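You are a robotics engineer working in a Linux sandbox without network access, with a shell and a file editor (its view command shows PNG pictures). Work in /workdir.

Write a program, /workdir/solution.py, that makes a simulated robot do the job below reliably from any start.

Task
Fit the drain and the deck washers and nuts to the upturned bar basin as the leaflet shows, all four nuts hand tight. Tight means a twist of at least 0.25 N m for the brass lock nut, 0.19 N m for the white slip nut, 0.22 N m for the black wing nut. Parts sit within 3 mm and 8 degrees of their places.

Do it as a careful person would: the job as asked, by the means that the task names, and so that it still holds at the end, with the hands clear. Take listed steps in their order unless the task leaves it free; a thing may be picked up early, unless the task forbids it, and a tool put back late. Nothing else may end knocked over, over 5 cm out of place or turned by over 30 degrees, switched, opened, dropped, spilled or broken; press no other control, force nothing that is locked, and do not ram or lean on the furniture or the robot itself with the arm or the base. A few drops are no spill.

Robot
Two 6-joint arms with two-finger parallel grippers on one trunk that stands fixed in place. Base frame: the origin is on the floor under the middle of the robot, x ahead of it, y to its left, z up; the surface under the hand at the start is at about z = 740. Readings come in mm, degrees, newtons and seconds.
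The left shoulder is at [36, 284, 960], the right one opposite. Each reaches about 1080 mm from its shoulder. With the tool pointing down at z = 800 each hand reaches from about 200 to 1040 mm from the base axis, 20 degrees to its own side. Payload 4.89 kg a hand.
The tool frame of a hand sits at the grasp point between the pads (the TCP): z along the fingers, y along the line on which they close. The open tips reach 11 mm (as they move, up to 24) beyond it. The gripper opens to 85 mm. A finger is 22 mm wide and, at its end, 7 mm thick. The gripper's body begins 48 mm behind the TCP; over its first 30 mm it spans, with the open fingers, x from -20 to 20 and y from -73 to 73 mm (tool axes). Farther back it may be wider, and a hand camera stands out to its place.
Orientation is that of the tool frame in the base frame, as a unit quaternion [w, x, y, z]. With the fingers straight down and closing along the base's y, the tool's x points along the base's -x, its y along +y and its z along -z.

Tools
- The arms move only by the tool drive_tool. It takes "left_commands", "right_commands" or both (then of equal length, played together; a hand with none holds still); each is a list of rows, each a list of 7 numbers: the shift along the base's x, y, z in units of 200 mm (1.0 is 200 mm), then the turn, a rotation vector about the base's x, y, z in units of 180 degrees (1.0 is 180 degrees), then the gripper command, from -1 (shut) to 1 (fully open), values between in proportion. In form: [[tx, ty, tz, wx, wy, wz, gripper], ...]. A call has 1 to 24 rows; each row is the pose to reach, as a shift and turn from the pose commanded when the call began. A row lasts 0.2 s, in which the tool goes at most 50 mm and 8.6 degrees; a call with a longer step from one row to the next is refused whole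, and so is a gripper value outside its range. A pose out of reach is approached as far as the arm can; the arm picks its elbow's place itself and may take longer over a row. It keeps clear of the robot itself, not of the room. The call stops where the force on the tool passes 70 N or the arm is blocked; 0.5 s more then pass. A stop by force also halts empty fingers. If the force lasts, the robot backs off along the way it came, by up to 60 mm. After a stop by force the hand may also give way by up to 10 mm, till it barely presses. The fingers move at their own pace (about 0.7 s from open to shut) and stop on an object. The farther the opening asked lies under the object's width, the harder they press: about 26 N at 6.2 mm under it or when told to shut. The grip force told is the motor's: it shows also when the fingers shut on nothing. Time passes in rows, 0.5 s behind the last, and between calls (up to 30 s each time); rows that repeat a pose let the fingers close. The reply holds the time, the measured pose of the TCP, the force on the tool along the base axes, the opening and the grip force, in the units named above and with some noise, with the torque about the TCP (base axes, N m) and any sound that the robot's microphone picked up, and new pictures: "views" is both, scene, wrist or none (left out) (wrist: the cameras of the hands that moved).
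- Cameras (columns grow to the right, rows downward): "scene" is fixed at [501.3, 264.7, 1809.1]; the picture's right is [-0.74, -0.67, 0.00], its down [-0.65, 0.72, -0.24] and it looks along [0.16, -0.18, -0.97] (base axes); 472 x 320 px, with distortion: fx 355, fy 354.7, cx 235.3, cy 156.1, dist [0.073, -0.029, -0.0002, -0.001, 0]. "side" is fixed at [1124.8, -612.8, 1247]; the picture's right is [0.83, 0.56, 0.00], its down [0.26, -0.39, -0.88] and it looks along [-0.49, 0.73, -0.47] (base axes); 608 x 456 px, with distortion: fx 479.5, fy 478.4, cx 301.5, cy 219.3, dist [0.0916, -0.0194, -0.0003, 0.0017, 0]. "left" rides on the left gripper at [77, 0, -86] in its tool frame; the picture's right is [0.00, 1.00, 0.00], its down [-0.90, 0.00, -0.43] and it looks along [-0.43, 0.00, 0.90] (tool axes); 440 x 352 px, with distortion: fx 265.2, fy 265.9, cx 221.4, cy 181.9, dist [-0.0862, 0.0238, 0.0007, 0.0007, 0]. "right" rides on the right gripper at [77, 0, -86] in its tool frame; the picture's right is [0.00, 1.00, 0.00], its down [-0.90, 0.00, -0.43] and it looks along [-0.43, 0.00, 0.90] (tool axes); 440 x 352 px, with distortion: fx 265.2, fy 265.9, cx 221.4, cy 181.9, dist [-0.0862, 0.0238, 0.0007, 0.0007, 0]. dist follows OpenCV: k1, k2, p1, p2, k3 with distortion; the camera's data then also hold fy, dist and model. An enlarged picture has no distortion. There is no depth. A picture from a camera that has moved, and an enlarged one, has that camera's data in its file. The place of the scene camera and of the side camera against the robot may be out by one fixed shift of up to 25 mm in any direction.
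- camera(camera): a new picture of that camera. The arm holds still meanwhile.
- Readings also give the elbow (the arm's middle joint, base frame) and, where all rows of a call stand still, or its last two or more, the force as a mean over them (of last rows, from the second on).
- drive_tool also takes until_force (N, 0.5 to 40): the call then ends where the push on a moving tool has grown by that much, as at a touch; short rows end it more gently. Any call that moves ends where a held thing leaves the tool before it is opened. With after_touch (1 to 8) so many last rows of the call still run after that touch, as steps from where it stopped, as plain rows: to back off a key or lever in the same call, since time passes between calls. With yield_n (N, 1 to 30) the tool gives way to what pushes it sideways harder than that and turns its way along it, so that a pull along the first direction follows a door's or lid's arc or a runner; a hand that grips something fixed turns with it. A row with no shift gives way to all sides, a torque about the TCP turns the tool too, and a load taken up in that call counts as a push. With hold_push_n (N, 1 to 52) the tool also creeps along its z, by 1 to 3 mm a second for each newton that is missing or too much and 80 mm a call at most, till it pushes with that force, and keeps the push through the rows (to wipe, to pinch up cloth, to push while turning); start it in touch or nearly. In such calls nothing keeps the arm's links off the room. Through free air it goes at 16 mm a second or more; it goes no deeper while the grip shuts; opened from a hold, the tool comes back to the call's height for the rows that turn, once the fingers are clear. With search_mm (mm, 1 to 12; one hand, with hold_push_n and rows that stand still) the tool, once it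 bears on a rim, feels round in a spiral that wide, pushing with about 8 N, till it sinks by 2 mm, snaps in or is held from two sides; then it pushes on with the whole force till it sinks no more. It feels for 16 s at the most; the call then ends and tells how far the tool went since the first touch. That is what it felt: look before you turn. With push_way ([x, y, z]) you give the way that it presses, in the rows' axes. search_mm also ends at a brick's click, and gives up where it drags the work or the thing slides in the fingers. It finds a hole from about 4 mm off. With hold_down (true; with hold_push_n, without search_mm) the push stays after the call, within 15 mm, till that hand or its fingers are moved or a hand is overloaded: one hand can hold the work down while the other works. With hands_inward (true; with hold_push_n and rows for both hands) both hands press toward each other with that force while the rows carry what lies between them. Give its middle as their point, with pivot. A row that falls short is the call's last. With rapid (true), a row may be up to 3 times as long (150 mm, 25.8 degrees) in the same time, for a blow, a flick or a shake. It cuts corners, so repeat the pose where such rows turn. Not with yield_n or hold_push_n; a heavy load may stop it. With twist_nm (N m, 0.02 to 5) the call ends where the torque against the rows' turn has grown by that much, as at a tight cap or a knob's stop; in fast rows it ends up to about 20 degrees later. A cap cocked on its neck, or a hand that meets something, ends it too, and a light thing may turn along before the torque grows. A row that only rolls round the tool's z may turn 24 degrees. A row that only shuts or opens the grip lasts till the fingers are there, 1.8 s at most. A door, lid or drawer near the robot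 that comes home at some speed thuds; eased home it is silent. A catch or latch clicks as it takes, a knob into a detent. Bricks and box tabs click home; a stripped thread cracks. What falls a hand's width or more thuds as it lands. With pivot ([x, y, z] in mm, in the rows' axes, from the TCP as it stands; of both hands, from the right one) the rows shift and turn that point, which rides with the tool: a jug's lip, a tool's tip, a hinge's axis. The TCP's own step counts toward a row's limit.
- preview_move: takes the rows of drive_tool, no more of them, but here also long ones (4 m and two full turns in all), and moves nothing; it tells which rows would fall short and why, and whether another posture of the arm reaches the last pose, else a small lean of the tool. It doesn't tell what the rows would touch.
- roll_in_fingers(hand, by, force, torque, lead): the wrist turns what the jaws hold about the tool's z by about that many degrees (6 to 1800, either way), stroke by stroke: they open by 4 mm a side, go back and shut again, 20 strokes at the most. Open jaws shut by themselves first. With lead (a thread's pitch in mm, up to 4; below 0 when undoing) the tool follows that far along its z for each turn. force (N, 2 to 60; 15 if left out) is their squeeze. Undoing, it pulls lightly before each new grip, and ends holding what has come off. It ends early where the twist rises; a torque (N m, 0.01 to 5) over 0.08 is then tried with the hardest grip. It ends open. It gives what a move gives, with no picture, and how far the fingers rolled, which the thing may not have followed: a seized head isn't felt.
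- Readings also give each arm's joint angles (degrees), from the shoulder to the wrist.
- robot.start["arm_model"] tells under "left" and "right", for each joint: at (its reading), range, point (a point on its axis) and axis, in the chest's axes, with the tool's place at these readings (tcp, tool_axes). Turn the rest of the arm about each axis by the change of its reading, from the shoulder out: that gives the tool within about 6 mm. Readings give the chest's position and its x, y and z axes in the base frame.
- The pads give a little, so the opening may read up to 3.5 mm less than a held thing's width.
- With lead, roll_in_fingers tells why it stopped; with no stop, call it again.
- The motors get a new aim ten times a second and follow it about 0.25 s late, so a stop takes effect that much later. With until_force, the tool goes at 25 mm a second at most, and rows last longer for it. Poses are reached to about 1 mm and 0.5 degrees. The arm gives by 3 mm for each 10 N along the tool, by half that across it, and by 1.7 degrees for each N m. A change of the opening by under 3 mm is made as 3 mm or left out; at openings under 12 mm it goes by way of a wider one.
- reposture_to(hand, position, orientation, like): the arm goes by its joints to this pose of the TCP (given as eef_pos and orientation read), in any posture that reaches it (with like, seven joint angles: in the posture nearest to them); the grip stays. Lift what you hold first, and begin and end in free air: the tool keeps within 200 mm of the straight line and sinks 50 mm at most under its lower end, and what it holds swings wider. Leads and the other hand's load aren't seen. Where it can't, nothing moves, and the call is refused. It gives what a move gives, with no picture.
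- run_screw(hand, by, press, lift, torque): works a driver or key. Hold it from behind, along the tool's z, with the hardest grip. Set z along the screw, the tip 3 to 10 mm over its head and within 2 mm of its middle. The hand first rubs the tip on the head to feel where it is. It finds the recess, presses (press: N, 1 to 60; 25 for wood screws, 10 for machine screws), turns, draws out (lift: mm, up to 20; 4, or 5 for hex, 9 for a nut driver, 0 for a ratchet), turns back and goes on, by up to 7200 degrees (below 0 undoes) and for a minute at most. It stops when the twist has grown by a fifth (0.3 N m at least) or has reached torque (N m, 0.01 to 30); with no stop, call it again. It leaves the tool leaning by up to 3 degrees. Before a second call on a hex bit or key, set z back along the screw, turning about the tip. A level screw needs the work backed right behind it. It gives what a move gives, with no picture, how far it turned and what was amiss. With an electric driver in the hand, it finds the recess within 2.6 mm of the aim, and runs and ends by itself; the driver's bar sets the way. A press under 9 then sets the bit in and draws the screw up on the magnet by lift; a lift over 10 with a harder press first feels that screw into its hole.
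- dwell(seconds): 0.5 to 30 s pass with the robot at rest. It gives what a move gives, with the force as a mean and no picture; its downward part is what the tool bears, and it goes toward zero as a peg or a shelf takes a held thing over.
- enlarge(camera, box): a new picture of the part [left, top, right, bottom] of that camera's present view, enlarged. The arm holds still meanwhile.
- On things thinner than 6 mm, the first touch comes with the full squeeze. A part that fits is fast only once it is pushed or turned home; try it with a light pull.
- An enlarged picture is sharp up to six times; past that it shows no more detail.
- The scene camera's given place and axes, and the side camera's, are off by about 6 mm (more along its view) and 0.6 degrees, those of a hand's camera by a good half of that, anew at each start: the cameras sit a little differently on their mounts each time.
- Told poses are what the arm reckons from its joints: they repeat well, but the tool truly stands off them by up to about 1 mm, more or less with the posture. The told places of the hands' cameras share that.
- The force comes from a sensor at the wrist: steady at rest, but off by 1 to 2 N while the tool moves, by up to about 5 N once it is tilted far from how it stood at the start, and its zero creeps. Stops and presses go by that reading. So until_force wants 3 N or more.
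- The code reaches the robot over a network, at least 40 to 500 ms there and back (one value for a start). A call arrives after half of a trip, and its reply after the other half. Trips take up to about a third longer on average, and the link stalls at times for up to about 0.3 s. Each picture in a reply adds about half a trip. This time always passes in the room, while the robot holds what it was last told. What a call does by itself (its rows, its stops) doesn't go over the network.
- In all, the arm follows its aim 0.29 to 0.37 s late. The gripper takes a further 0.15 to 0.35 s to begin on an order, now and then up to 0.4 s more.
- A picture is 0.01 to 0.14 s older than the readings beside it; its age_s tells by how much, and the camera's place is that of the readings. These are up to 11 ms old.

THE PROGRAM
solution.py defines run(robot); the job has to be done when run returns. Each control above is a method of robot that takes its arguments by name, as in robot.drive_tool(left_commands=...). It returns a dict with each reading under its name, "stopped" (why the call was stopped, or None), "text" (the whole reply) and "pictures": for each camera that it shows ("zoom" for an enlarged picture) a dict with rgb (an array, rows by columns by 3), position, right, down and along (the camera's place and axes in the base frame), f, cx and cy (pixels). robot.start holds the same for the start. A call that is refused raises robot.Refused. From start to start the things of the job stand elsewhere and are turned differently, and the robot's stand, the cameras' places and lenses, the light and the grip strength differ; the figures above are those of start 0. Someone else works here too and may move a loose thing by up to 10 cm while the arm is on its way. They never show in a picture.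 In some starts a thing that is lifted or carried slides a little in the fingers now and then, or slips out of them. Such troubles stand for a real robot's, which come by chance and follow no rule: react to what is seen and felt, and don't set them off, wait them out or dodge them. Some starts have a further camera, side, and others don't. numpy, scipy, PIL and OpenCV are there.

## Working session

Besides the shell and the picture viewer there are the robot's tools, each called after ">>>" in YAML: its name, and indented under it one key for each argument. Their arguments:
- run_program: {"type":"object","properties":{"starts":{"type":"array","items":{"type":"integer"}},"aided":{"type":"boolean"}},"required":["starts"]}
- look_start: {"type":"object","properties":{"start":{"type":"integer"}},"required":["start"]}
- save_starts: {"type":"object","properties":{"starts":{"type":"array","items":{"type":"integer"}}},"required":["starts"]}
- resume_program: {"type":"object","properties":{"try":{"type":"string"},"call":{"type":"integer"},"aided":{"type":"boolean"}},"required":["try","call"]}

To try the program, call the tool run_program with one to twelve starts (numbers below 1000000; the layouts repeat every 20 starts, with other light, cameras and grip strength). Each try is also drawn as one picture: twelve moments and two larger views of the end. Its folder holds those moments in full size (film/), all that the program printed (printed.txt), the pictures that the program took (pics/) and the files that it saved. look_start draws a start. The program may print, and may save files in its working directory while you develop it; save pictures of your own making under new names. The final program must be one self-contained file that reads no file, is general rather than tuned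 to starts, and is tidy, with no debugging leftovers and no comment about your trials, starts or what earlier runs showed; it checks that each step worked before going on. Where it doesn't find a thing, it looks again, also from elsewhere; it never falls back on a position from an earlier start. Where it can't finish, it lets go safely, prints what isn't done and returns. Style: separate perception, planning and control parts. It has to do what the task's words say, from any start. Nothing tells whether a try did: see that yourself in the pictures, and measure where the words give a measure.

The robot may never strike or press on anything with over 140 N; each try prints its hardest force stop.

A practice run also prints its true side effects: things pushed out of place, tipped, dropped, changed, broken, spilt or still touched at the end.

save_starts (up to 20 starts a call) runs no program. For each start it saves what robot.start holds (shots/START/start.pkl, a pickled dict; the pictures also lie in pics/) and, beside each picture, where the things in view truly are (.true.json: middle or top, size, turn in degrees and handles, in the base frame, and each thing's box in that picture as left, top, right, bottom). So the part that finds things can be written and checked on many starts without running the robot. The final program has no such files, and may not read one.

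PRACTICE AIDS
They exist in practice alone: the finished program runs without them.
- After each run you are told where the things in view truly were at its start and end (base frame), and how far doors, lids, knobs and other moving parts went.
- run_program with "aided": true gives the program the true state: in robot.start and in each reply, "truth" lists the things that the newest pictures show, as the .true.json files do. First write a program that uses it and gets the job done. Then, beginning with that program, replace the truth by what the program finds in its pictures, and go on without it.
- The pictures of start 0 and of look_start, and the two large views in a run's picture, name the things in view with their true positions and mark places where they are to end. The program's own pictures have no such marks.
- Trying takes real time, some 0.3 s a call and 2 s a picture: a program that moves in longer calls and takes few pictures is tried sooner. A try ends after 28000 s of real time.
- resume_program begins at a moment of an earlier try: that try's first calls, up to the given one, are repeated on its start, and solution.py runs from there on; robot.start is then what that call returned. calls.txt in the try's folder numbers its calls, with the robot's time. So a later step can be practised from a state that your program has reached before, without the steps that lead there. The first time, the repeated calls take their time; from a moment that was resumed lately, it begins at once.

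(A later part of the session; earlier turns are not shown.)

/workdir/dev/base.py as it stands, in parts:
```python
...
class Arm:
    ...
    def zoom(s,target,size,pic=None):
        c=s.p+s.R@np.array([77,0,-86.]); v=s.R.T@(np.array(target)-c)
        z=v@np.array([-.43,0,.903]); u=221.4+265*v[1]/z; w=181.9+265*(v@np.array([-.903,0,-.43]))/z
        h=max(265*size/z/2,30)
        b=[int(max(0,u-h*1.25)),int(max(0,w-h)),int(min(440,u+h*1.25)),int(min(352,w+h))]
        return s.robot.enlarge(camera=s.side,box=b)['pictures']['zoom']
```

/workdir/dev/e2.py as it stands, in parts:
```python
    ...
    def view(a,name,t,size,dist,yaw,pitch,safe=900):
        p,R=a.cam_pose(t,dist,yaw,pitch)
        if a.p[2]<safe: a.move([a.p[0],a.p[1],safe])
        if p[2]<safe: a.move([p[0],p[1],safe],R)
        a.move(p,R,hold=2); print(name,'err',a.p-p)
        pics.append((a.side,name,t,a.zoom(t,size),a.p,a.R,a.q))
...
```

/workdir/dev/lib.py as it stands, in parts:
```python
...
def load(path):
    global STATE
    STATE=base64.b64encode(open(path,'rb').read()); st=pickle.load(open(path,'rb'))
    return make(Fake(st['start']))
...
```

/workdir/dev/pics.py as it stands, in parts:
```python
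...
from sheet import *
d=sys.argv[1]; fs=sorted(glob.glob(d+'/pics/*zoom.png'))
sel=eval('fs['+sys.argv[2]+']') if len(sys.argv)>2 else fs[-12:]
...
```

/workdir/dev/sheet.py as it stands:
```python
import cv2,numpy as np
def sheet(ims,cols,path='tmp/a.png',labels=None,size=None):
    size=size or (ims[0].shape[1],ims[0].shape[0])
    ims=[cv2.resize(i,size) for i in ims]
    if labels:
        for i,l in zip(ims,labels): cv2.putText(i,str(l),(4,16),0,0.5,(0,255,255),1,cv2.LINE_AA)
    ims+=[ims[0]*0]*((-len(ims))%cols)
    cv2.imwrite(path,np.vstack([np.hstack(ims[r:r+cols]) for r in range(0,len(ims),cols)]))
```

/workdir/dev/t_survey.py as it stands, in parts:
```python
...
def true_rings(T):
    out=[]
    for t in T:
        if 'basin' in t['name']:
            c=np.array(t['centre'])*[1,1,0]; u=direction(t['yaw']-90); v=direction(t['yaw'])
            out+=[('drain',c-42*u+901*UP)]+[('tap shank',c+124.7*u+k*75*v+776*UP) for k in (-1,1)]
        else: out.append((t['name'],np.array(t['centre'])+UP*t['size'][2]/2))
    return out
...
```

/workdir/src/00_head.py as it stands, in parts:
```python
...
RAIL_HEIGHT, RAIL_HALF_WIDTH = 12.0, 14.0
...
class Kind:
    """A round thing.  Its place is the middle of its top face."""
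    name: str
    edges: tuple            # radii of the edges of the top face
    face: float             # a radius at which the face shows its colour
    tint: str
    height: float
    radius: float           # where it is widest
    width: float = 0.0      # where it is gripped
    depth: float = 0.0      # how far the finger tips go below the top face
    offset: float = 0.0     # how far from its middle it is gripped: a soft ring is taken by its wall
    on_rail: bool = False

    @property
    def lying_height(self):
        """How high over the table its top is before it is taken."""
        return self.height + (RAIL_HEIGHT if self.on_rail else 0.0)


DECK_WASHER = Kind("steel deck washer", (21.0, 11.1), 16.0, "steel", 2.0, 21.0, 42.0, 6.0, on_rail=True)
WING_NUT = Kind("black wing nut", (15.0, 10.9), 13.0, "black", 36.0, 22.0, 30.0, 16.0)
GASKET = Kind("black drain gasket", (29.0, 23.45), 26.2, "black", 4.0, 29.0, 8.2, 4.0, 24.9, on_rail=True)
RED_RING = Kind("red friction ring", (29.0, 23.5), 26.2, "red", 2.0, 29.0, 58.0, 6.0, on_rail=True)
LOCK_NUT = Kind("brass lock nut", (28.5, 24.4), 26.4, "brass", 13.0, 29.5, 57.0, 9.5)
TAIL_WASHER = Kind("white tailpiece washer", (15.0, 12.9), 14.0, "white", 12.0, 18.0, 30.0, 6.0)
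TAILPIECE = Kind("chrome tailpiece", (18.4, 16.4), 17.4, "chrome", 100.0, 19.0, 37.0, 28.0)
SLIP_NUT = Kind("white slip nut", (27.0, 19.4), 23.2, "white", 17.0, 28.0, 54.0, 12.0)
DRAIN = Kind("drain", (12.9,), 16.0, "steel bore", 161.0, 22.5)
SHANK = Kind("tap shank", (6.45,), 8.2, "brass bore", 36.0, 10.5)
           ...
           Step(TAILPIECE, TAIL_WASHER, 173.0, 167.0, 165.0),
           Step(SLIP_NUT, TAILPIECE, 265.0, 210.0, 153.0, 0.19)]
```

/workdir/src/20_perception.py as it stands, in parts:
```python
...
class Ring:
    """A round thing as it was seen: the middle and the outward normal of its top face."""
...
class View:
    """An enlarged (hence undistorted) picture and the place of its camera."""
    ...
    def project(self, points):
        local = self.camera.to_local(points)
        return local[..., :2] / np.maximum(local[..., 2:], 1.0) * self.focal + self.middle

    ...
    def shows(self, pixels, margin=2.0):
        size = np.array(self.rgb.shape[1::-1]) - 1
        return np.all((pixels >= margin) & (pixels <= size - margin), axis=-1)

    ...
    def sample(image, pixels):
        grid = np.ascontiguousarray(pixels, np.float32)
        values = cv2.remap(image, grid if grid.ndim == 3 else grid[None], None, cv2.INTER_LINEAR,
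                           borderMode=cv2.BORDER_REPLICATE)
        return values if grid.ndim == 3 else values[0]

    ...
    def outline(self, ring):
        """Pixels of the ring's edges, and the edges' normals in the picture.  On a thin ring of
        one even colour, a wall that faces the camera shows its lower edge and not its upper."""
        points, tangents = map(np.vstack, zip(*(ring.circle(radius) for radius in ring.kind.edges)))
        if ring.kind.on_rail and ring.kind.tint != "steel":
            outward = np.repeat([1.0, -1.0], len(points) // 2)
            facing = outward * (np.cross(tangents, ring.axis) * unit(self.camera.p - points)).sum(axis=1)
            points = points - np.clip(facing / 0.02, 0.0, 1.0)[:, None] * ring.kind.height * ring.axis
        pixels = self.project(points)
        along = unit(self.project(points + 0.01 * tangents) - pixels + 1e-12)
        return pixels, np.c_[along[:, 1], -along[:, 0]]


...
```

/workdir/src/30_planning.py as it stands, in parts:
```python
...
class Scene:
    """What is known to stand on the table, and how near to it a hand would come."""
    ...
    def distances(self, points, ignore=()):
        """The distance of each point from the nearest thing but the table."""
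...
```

View /workdir/tmp/a.png

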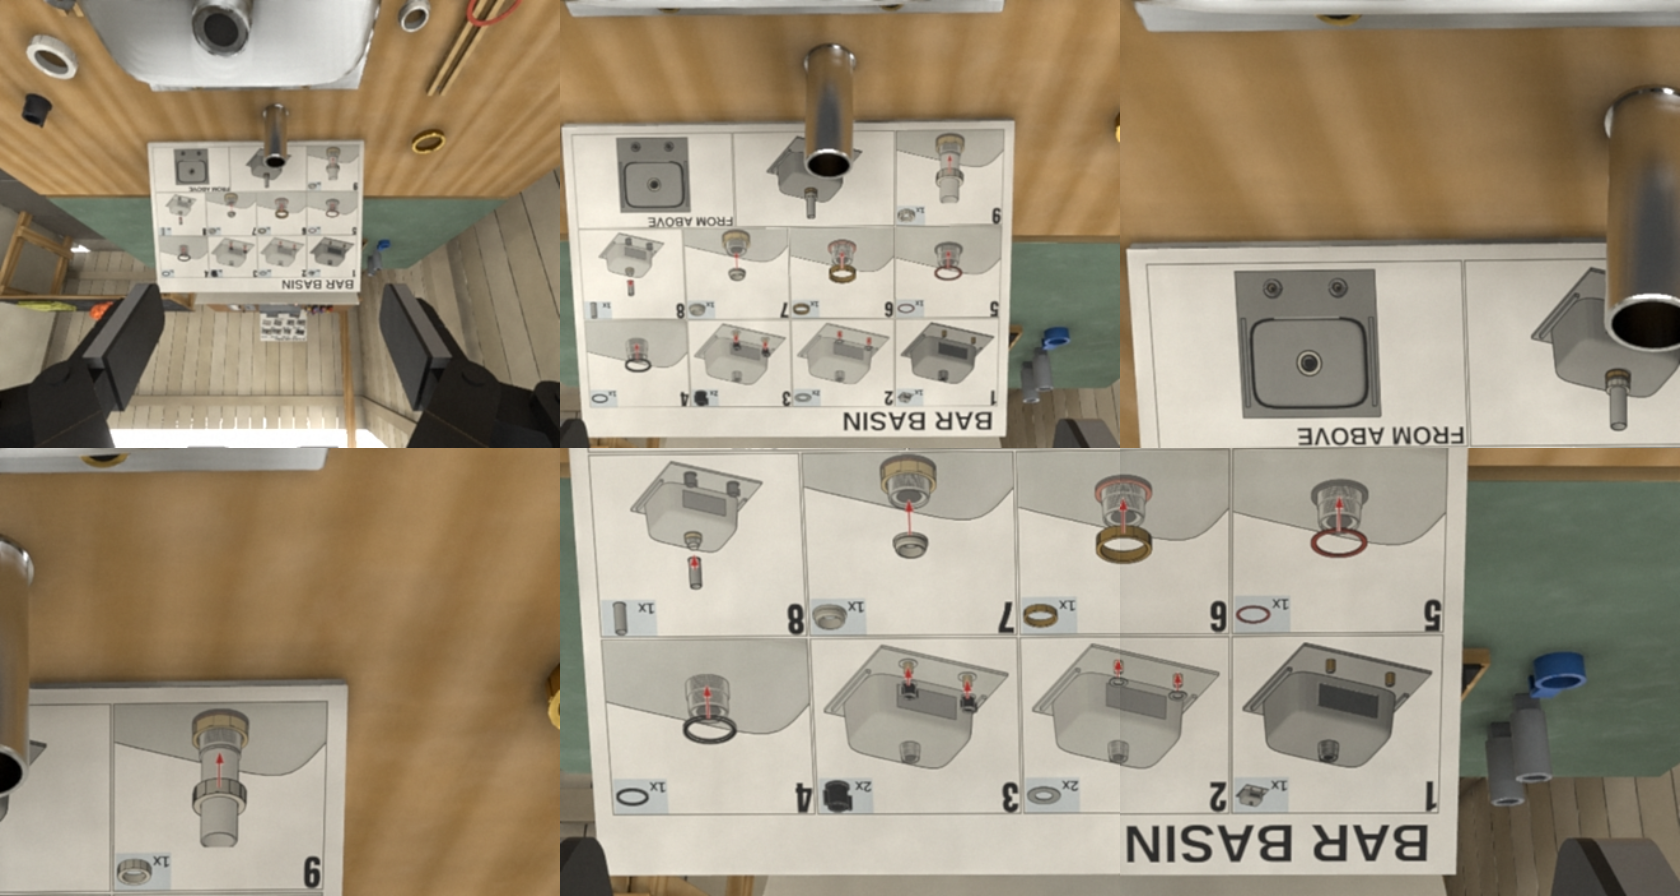

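```bash
cd /workdir && cat runs/021_start4/printed.txt | cut -c1-420 | tail -12; cat runs/020_start4/printed.txt | cut -c1-200 | tail -32; grep -h -o "stopped in row.*" runs/*/printed.txt | sed 's/row [0-9]*//' | cut -c1-200 | sort | uniq -c | sort -rn | head; tail -22 runs/019_start4/printed.txt | cut -c1-200
```

```text
  File "<frozen runpy>", line 88, in _run_code
  File "solution.py", line 1318, in run
    arm.move(at(910,yaw),10); debug('  after',tr(b,arm,post))
    ~~~~~~~~^^^^^^^^^^^^^^^^
  File "solution.py", line 894, in move
    self.move_through(line(self.aim, goal, step))
    ~~~~~~~~~~~~~~~~~^^^^^^^^^^^^^^^^^^^^^^^^^^^^
  File "solution.py", line 899, in move_through
    raise Trouble(f"the {self.side} arm was stopped: {stopped}")
<run_path>.Trouble: the left arm was stopped: stopped in row 4 (left hand): the held thing left the tool; the commanded pose is now the measured one
[188 312s] twist 0.38 yaw 92 0.00 56.80 ((870.00, -91.00, 0), (873.00, -142.00, 0), (880.00, -151.00, 0))
[191 315s] twist 0.02 yaw 86 -0.20 56.00 ((870.00, -91.00, 0), (873.00, -142.00, 0), (880.00, -151.00, 0))
[194 318s] twist 0.36 yaw 46 1.60 56.80 ((870.00, -91.00, 0), (873.00, -142.00, 0), (880.00, -152.00, 0))
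[197 321s] twist 0.06 yaw 40 -0.70 56.00 ((870.00, -91.00, 0), (873.00, -142.00, 0), (880.00, -152.00, 0))
[200 325s] twist 0.40 yaw 0 0.40 56.80 ((870.00, -91.00, 0), (873.00, -142.00, 0), (880.00, -152.00, 0))
[203 327s] twist 0.10 yaw -6 -0.40 56.00 ((870.00, -91.00, 0), (873.00, -142.00, 0), (880.00, -152.00, 0))
[206 331s] twist 0.05 yaw -46 0.70 56.80 ((870.00, -91.00, 0), (873.00, -143.00, 0), (880.00, -152.00, 0))
[209 335s] twist 0.20 yaw -86 0.50 56.80 ((870.00, -91.00, 0), (873.00, -143.00, 0), (880.00, -152.00, 0))
[212 339s] twist 0.65 yaw -126 1.20 56.80 ((870.00, -91.00, 0), (873.00, -143.00, 0), (880.00, -153.00, 0))
[215 341s] twist 0.41 yaw -132 -0.30 56.80 ((870.00, -91.00, 0), (873.00, -143.00, 0), (880.00, -153.00, 0))
[221 350s] twist 0.51 yaw 104 -1.10 56.00 ((870.00, -91.00, 0), (873.00, -143.00, 0), (880.00, -153.00, 0))
[224 353s] twist 0.56 yaw 98 -0.50 56.80 ((870.00, -91.00, 0), (873.00, -144.00, 0), (880.00, -153.00, 0))
[227 356s] twist 0.47 yaw 92 1.60 56.80 ((870.00, -92.00, 0), (873.00, -144.00, 0), (880.00, -153.00, 0))
[230 358s] twist 0.20 yaw 86 -0.30 56.30 ((870.00, -92.00, 0), (873.00, -144.00, 0), (880.00, -153.00, 0))
[233 362s] twist 0.28 yaw 46 -0.30 56.80 ((870.00, -92.00, 0), (873.00, -144.00, 0), (880.00, -154.00, 0))
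[236 366s] twist 0.52 yaw 6 -0.40 56.80 ((870.00, -92.00, 0), (873.00, -144.00, 0), (880.00, -154.00, 0))
[239 368s] twist 0.48 yaw 0 0.60 56.80 ((870.00, -92.00, 0), (873.00, -144.00, 0), (880.00, -154.00, 0))
[242 371s] twist 0.11 yaw -6 0.30 56.30 ((870.00, -92.00, 0), (873.00, -144.00, 0), (880.00, -154.00, 0))
[245 374s] twist 0.26 yaw -46 0.00 56.80 ((870.00, -92.00, 0), (873.00, -144.00, 0), (880.00, -154.00, 0))
[248 378s] twist 0.50 yaw -86 -0.60 56.80 ((870.00, -92.00, 0), (873.00, -145.00, 0), (880.00, -155.00, 0))
[251 381s] twist 0.32 yaw -92 -0.30 56.80 ((870.00, -92.00, 0), (873.00, -145.00, 0), (880.00, -155.00, 0))
[254 383s] twist 0.31 yaw -98 -0.20 56.00 ((870.00, -92.00, 0), (873.00, -145.00, 0), (880.00, -155.00, 0))
[257 386s] twist 0.72 yaw -104 0.10 56.30 ((870.00, -92.00, 0), (873.00, -145.00, 0), (880.00, -155.00, 0))
[260 389s] twist 0.44 yaw -110 1.30 56.80 ((870.00, -92.00, 0), (873.00, -145.00, 0), (880.00, -155.00, 0))
[263 391s] twist 0.23 yaw -116 0.90 56.80 ((870.00, -92.00, 0), (873.00, -145.00, 0), (880.00, -155.00, 0))
[266 395s] twist 0.29 yaw -156 -0.30 56.80 ((870.00, -92.00, 0), (873.00, -145.00, 0), (880.00, -155.00, 0))
[272 405s] twist 0.50 yaw 70 0.40 56.80 ((870.00, -92.00, 0), (873.00, -145.00, 0), (880.00, -156.00, 0))
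[275 408s] twist 0.25 yaw 64 1.00 56.80 ((870.00, -92.00, 0), (873.00, -145.00, 0), (880.00, -156.00, 0))
[278 412s] twist 0.45 yaw 24 0.40 56.80 ((870.00, -92.00, 0), (873.00, -146.00, 0), (880.00, -156.00, 0))
[281 414s] twist 0.12 yaw 18 0.20 56.80 ((870.00, -92.00, 0), (873.00, -146.00, 0), (880.00, -156.00, 0))
[284 419s] free -0.01
[287 423s] ((870.00, -92.00, 0), (873.00, -146.00, 0), (880.00, -156.00, 0))
      8 stopped in  (left hand): the force on the tool changed by as much as was asked; the commanded pose now l
      7 stopped in  (right hand): the force on the tool changed by as much as was asked; the commanded pose now lies on the row's line, as far along as the tool got
      5 stopped in  (left hand): the force on the tool changed by as much as was asked; the commanded pose now li
      3 stopped in  (left hand): the torque grew by the amount asked; the commanded pose is now the measured one
      3 stopped in  (left hand): it sank and bears again, or is held from two sides; the commanded pose is now th
      2 stopped in  (right hand): the force on the tool changed by as much as was asked; the commanded pose now l
      1 stopped in  (right hand): the force on the tool changed by as much as was asked; the commanded pose now 
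      1 stopped in  (right hand): it sank and bears again, or is held from two sides; the commanded pose is now t
      1 stopped in  (left hand): the held thing left the tool; the commanded pose is now the measured one
      1 stopped in  (left hand): it sank and bears again, or is held from two sides; the commanded pose is now the measured one [816.26  75.58 880.84]
[262 449s] stroke 5 top 913.2 p [813.6  82.8 919.9] yaw -70.05 F [-0.5  8.7 -1.8] T [-0.41  0.08 -0.06] gap 54.00 35.80 
[263 449s] TRUTH (((817.00, 75.00, 907.00), -116.00, 0))
[267 462s] stroke 6 top 912.4 p [814.3  82.  918.8] yaw -69.97 F [ 3.7  8.1 -1.5] T [-0.33  0.03 -0.07] gap 53.50 35.50 
[268 462s] TRUTH (((817.00, 75.00, 906.00), 104.00, 0))
[272 475s] stroke 7 top 911.7 p [814.1  82.2 917.6] yaw -70.01 F [ 3.3  8.5 -1.6] T [-0.38  0.01 -0.07] gap 52.90 28.90 
[273 475s] TRUTH (((817.00, 75.00, 905.00), -37.00, 0))
[277 488s] stroke 8 top 910.9 p [814.   82.  916.5] yaw -69.92 F [ 3.4  8.8 -1.9] T [-0.46  0.04 -0.1 ] gap 53.50 35.90 
[278 488s] TRUTH (((817.00, 75.00, 904.00), -177.00, 0))
[282 501s] stroke 9 top 910.1 p [814.2  82.2 916.5] yaw -70.06 F [ 2.9  8.  -1.7] T [-0.41  0.01 -0.04] gap 54.00 35.90 
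[283 501s] TRUTH (((817.00, 74.00, 903.00), 43.00, 0))
[287 514s] stroke 10 top 909.5 p [812.3  78.4 915.8] yaw -41.68 F [ 6.5  0.2 -0.9] T [-0.45  0.19 -0.69] gap 53.50 35.30 stopped in row 16 (left hand): the torque grew by the amount asked; the command
[288 514s] TRUTH (((817.00, 74.00, 903.00), -59.00, 0))
[289 515s] twist -0.42 p [812.2  78.4 915.8] yaw -41.24 F [ 5.1  1.3 -1.3] T [-0.48 -0.01 -0.39] gap 53.50 35.00 
[290 515s]    true ((black dra, (817.00, 74.00, 874.00), -138.00, 0), (red frict, (817.00, 74.00, 877.00), 177.00, 0), (white tai, (817.00, 75.00, 907.00), -111.00, 0), (chrome ta, (817.00, 75.00, 955
[292 518s] twist -0.05 p [812.4  78.9 915.7] yaw -46.00 F [11.8 -1.1 -1.3] T [-0.48 -0.02  0.01] gap 53.50 35.30 
[293 518s]    true ((black dra, (817.00, 74.00, 874.00), -138.00, 0), (red frict, (817.00, 74.00, 877.00), 177.00, 0), (white tai, (817.00, 75.00, 907.00), -111.00, 0), (chrome ta, (817.00, 75.00, 955
[295 521s] twist 0.23 p [811.5  81.  915.9] yaw -51.83 F [ 6.1  4.2 -0.8] T [-0.4  -0.08  0.29] gap 53.20 33.70 
[296 521s]    true ((black dra, (817.00, 74.00, 874.00), -138.00, 0), (red frict, (817.00, 74.00, 877.00), 177.00, 0), (white tai, (817.00, 75.00, 907.00), -111.00, 0), (chrome ta, (817.00, 75.00, 955
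[298 523s] twist 0.93 p [811.9  81.8 916.1] yaw -56.94 F [ 2.   6.3 -1.9] T [-0.53 -0.09  0.97] gap 53.50 34.90 
[299 523s]    true ((black dra, (817.00, 74.00, 874.00), -138.00, 0), (red frict, (817.00, 74.00, 877.00), 177.00, 0), (white tai, (817.00, 75.00, 907.00), -111.00, 0), (chrome ta, (817.00, 75.00, 955
[301 526s] free -0.27
[303 527s]    true ((black dra, (817.00, 74.00, 874.00), -138.00, 0), (red frict, (817.00, 74.00, 877.00), 177.00, 0), (white tai, (817.00, 75.00, 907.00), -111.00, 0), (chrome ta, (817.00, 75.00, 955
```

```bash
cd /workdir/dev && ls runs/005_start100/pics | head -50 | tr '\n' ' '; cat t_survey.py; python3 - <<'E'
import glob,json,cv2
from sheet import *
ims=[];lab=[]
for s in (100,107,108,116):
    d=glob.glob(f'runs/00[56]_start{s}')[0]
    fs=[f for f in sorted(glob.glob(d+'/pics/*zoom.png')) if json.load(open(f.replace('.png','.json')))['f']<600]
    print(len(fs))
    for f in fs[:8]: ims.append(cv2.imread(f)); lab.append(f'{s} '+f.split('/')[-1][:3])
sheet(ims,8,labels=lab,size=(220,176))
E
```

```text
000_left.json 000_left.png 000_right.json 000_right.png 000_scene.json 000_scene.png 000_side.json 000_side.png 003_zoom.json 003_zoom.png 006_zoom.json 006_zoom.png 008_zoom.json 008_zoom.png 010_zoom.json 010_zoom.png 014_zoom.json 014_zoom.png 016_zoom.json 016_zoom.png 019_zoom.json 019_zoom.png 021_zoom.json 021_zoom.png import sys,glob,pickle,time
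exec(''.join(open(f).read() for f in sorted(glob.glob('/workdir/src/[012]*.py'))))
from sheet import sheet
KINDS=[DECK_WASHER,WING_NUT,GASKET,RED_RING,LOCK_NUT,TAIL_WASHER,TAILPIECE,SLIP_NUT,DRAIN,SHANK]
def true_rings(T):
    out=[]
    for t in T:
        if 'basin' in t['name']:
            c=np.array(t['centre'])*[1,1,0]; u=direction(t['yaw']-90); v=direction(t['yaw'])
            out+=[('drain',c-42*u+901*UP)]+[('tap shank',c+124.7*u+k*75*v+776*UP) for k in (-1,1)]
        else: out.append((t['name'],np.array(t['centre'])+UP*t['size'][2]/2))
    return out
if __name__=='__main__':
  rows=[]; t0=time.time()
  for f in sorted(glob.glob('runs/00[56]_start*/pics.pkl')):
    P,T=pickle.load(open(f,'rb')); TR=true_rings(T)
    for pi,(side,t,pic,*_) in enumerate(P):
        v=View(pic)
        for k in KINDS:
            z=TABLE_Z+k.height+(12 if k.on_rail else 0)
            mid=v.on_level([[220,176]],z)[0]
            hit=set()
            for r in ring_peaks(v,Ring(k,mid),280,5):
                g=fit_ring(v,r,6,8)
                d=[(flat_distance(c,g.centre),i) for i,(n,c) in enumerate(TR) if n==k.name]
                ok=bool(d) and min(d)[0]<11
                if ok: hit.add(min(d)[1])
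                rows.append((f[14:17],pi,k.name,ok,r.support,g.support,tint_matches(v,g),g.centre,g.tilt,v.colour_at(g.circle(k.face,48)[0]),v.colour_at(g.circle(k.radius+7,48)[0]),v.colour_at(g.circle(.7*k.edges[-1],48)[0]),v.shows(v.outline(g)[0]).mean()))
            for i,(n,c) in enumerate(TR):
                if n==k.name and i not in hit and v.shows(v.outline(Ring(k,c))[0],5).all(): print('miss',f[14:17],pi,n,c.round())
  print(time.time()-t0); pickle.dump(rows,open('tmp/rows.pkl','wb'))
8
8
8
8
```

View /workdir/tmp/a.png

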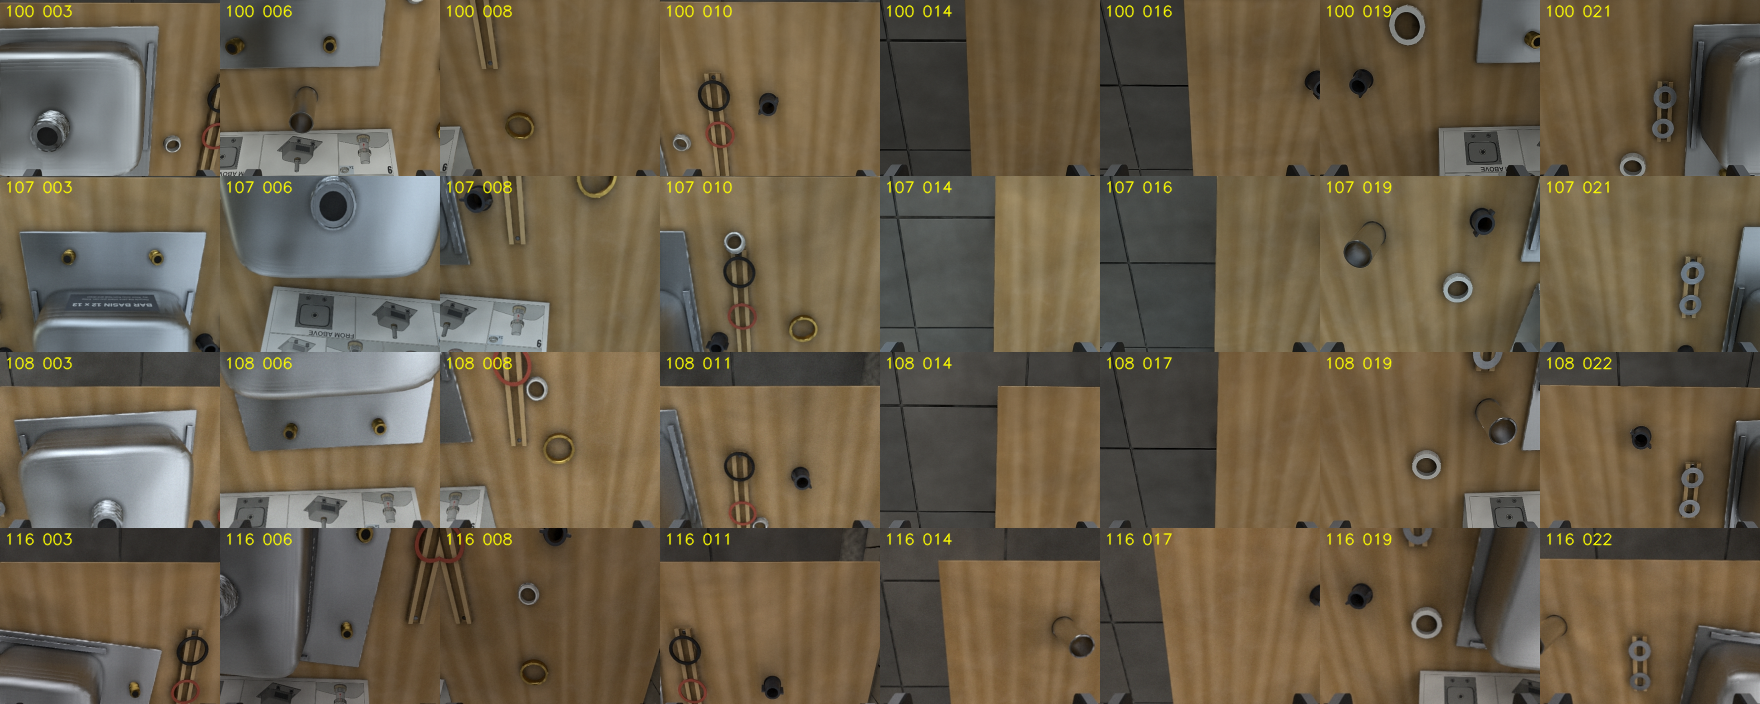

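```bash
cd /workdir && cp -r src src_old && python3 - <<'E'
import re
def sub(path,a,b,n=1):
    s=open(path).read(); assert a in s,(path,a); open(path,'w').write(s.replace(a,b,n))
# ---- catalogue
sub('src/00_head.py','''    offset: float = 0.0     # how far from its middle it is gripped: a soft ring is taken by its wall
    on_rail: bool = False
''','''    offset: float = 0.0     # how far from its middle it is gripped: a soft ring is taken by its wall
    touch: float = 0.0      # the opening at which both finger tips stand on its top face
    rail: float = 0.0       # how far the rail on which it is laid out may run to either side of it
''')
sub('src/00_head.py','(RAIL_HEIGHT if self.on_rail else 0.0)','(RAIL_HEIGHT if self.rail else 0.0)')
sub('src/00_head.py','42.0, 6.0, on_rail=True)','42.0, 6.0, touch=29.0, rail=45.0)')
sub('src/00_head.py','22.0, 30.0, 16.0)','22.0, 30.0, 16.0, touch=18.0)')
sub('src/00_head.py','24.9, on_rail=True)','24.9, touch=49.5, rail=45.0)')
sub('src/00_head.py','58.0, 6.0, on_rail=True)','58.0, 6.0, touch=49.5, rail=110.0)')
sub('src/00_head.py','57.0, 9.5)','57.0, 9.5, touch=49.5)')
sub('src/00_head.py','54.0, 12.0)','54.0, 12.0, touch=45.0)')
sub('src/00_head.py','210.0, 153.0, 0.19)','210.0, 154.5, 0.19)')
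sub('src/20_perception.py','ring.kind.on_rail and','ring.kind.rail and')
open('src/20_perception.py','a').write('''

class TableMap:
    """Which cells of the table's plane were in view, and which of them showed bare wood."""
    CELL = 5.0

    def __init__(self, level):
        x, y = np.meshgrid(np.arange(350.0, 1200.0, self.CELL), np.arange(-800.0, 800.0, self.CELL))
        self.cells = np.dstack([x, y, np.full_like(x, level)])
        self.seen, self.bare = np.zeros((2, *x.shape), bool)

    def enter(self, view):
        pixels = view.project(self.cells)
        colours = view.sample(cv2.blur(view.rgb, (3, 3)), pixels)
        self.seen |= view.shows(pixels)
        self.bare |= view.shows(pixels) & (colours[..., 2] < 0.66 * colours[..., 0] - 2.0)

    def clear_cells(self, radius):
        """The cells with bare table this far round them."""
        room = cv2.distanceTransform(self.bare.astype(np.uint8), cv2.DIST_L2, 5) * self.CELL
        return self.cells[::3, ::3][room[::3, ::3] > radius]

    def covered_patch(self, within):
        """The cells of the largest broad patch, within this mask, where something covers the table."""
        covered = cv2.morphologyEx((self.seen & ~self.bare & within).astype(np.uint8), cv2.MORPH_OPEN, np.ones((15, 5)))
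        count, labels, stats, _ = cv2.connectedComponentsWithStats(covered)
        if count < 2:
            return None
        return self.cells[labels == 1 + np.argmax(stats[1:, cv2.CC_STAT_AREA])]
''')
E
cd dev && cat > t_leaf.py <<'E'
import sys,glob,pickle,time
exec(''.join(open(f).read() for f in sorted(glob.glob('/workdir/src/[0123]*.py'))))
from sheet import sheet
from t_survey import true_rings
ims=[];lab=[]
for f in sorted(glob.glob('runs/00[56]_start*/pics.pkl')):
    P,T=pickle.load(open(f,'rb')); TR=true_rings(T)
    sc=Scene(); sc.drain=[Ring(DRAIN,c) for n,c in TR if n=='drain'][0]; sc.shanks=[Ring(SHANK,c) for n,c in TR if n=='tap shank']
    m=TableMap(740.)
    for side,t,pic,*_ in P: m.enter(View(pic))
    pts=m.cells.reshape(-1,3)
    within=((sc.distances(pts)>20)&(pts[:,0]>sc.drain.centre[0]+100)&(abs(pts[:,1]-sc.drain.centre[1])<340)).reshape(m.seen.shape)
    p=m.covered_patch(within)
    im=np.dstack([m.seen*90+m.bare*0,m.seen*90+m.bare*70,m.seen*90+m.bare*140]).astype(np.uint8)
    if p is not None:
        im[((p[:,1]+800)/5).astype(int),((p[:,0]-350)/5).astype(int)]=(255,80,0)
        print(f[14:17],p[:,0].min(),p[:,1].min(),p[:,1].max(),[t['centre'] for t in T if 'leaf' in t['name']])
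    ims.append(np.ascontiguousarray(im.transpose(1,0,2)[::-1,::-1])); lab.append(f[14:17])
sheet(ims,5,labels=lab)
E
python3 t_leaf.py
```

```text
100 945.0 -145.0 285.0 [[1041.0, 71.0, 873.0]]
101 920.0 -110.0 305.0 [[1031.0, 99.0, 873.0]]
102 995.0 -220.0 235.0 [[1091.0, 27.0, 873.0]]
103 935.0 -55.0 370.0 [[1029.0, 159.0, 873.0]]
104 1010.0 -195.0 220.0 [[1102.0, 14.0, 873.0]]
105 975.0 -210.0 225.0 [[1080.0, 10.0, 873.0]]
106 900.0 -210.0 235.0 [[1015.0, 17.0, 873.0]]
107 910.0 30.0 465.0 [[1018.0, 246.0, 873.0]]
108 965.0 -85.0 335.0 [[1068.0, 125.0, 873.0]]
109 885.0 -15.0 385.0 [[983.0, 200.0, 873.0]]
110 910.0 -165.0 260.0 [[1020.0, 51.0, 873.0]]
111 990.0 -155.0 255.0 [[1094.0, 51.0, 873.0]]
112 925.0 -80.0 345.0 [[1030.0, 132.0, 873.0]]
113 920.0 -230.0 205.0 [[1020.0, -12.0, 873.0]]
114 985.0 -275.0 145.0 [[1109.0, -60.0, 873.0]]
115 930.0 -35.0 390.0 [[1031.0, 177.0, 873.0]]
116 985.0 -185.0 230.0 [[1091.0, 24.0, 873.0]]
117 930.0 -135.0 285.0 [[1033.0, 76.0, 873.0]]
118 990.0 -205.0 220.0 [[1089.0, 10.0, 873.0]]
119 970.0 -10.0 405.0 [[1067.0, 202.0, 873.0]]
```

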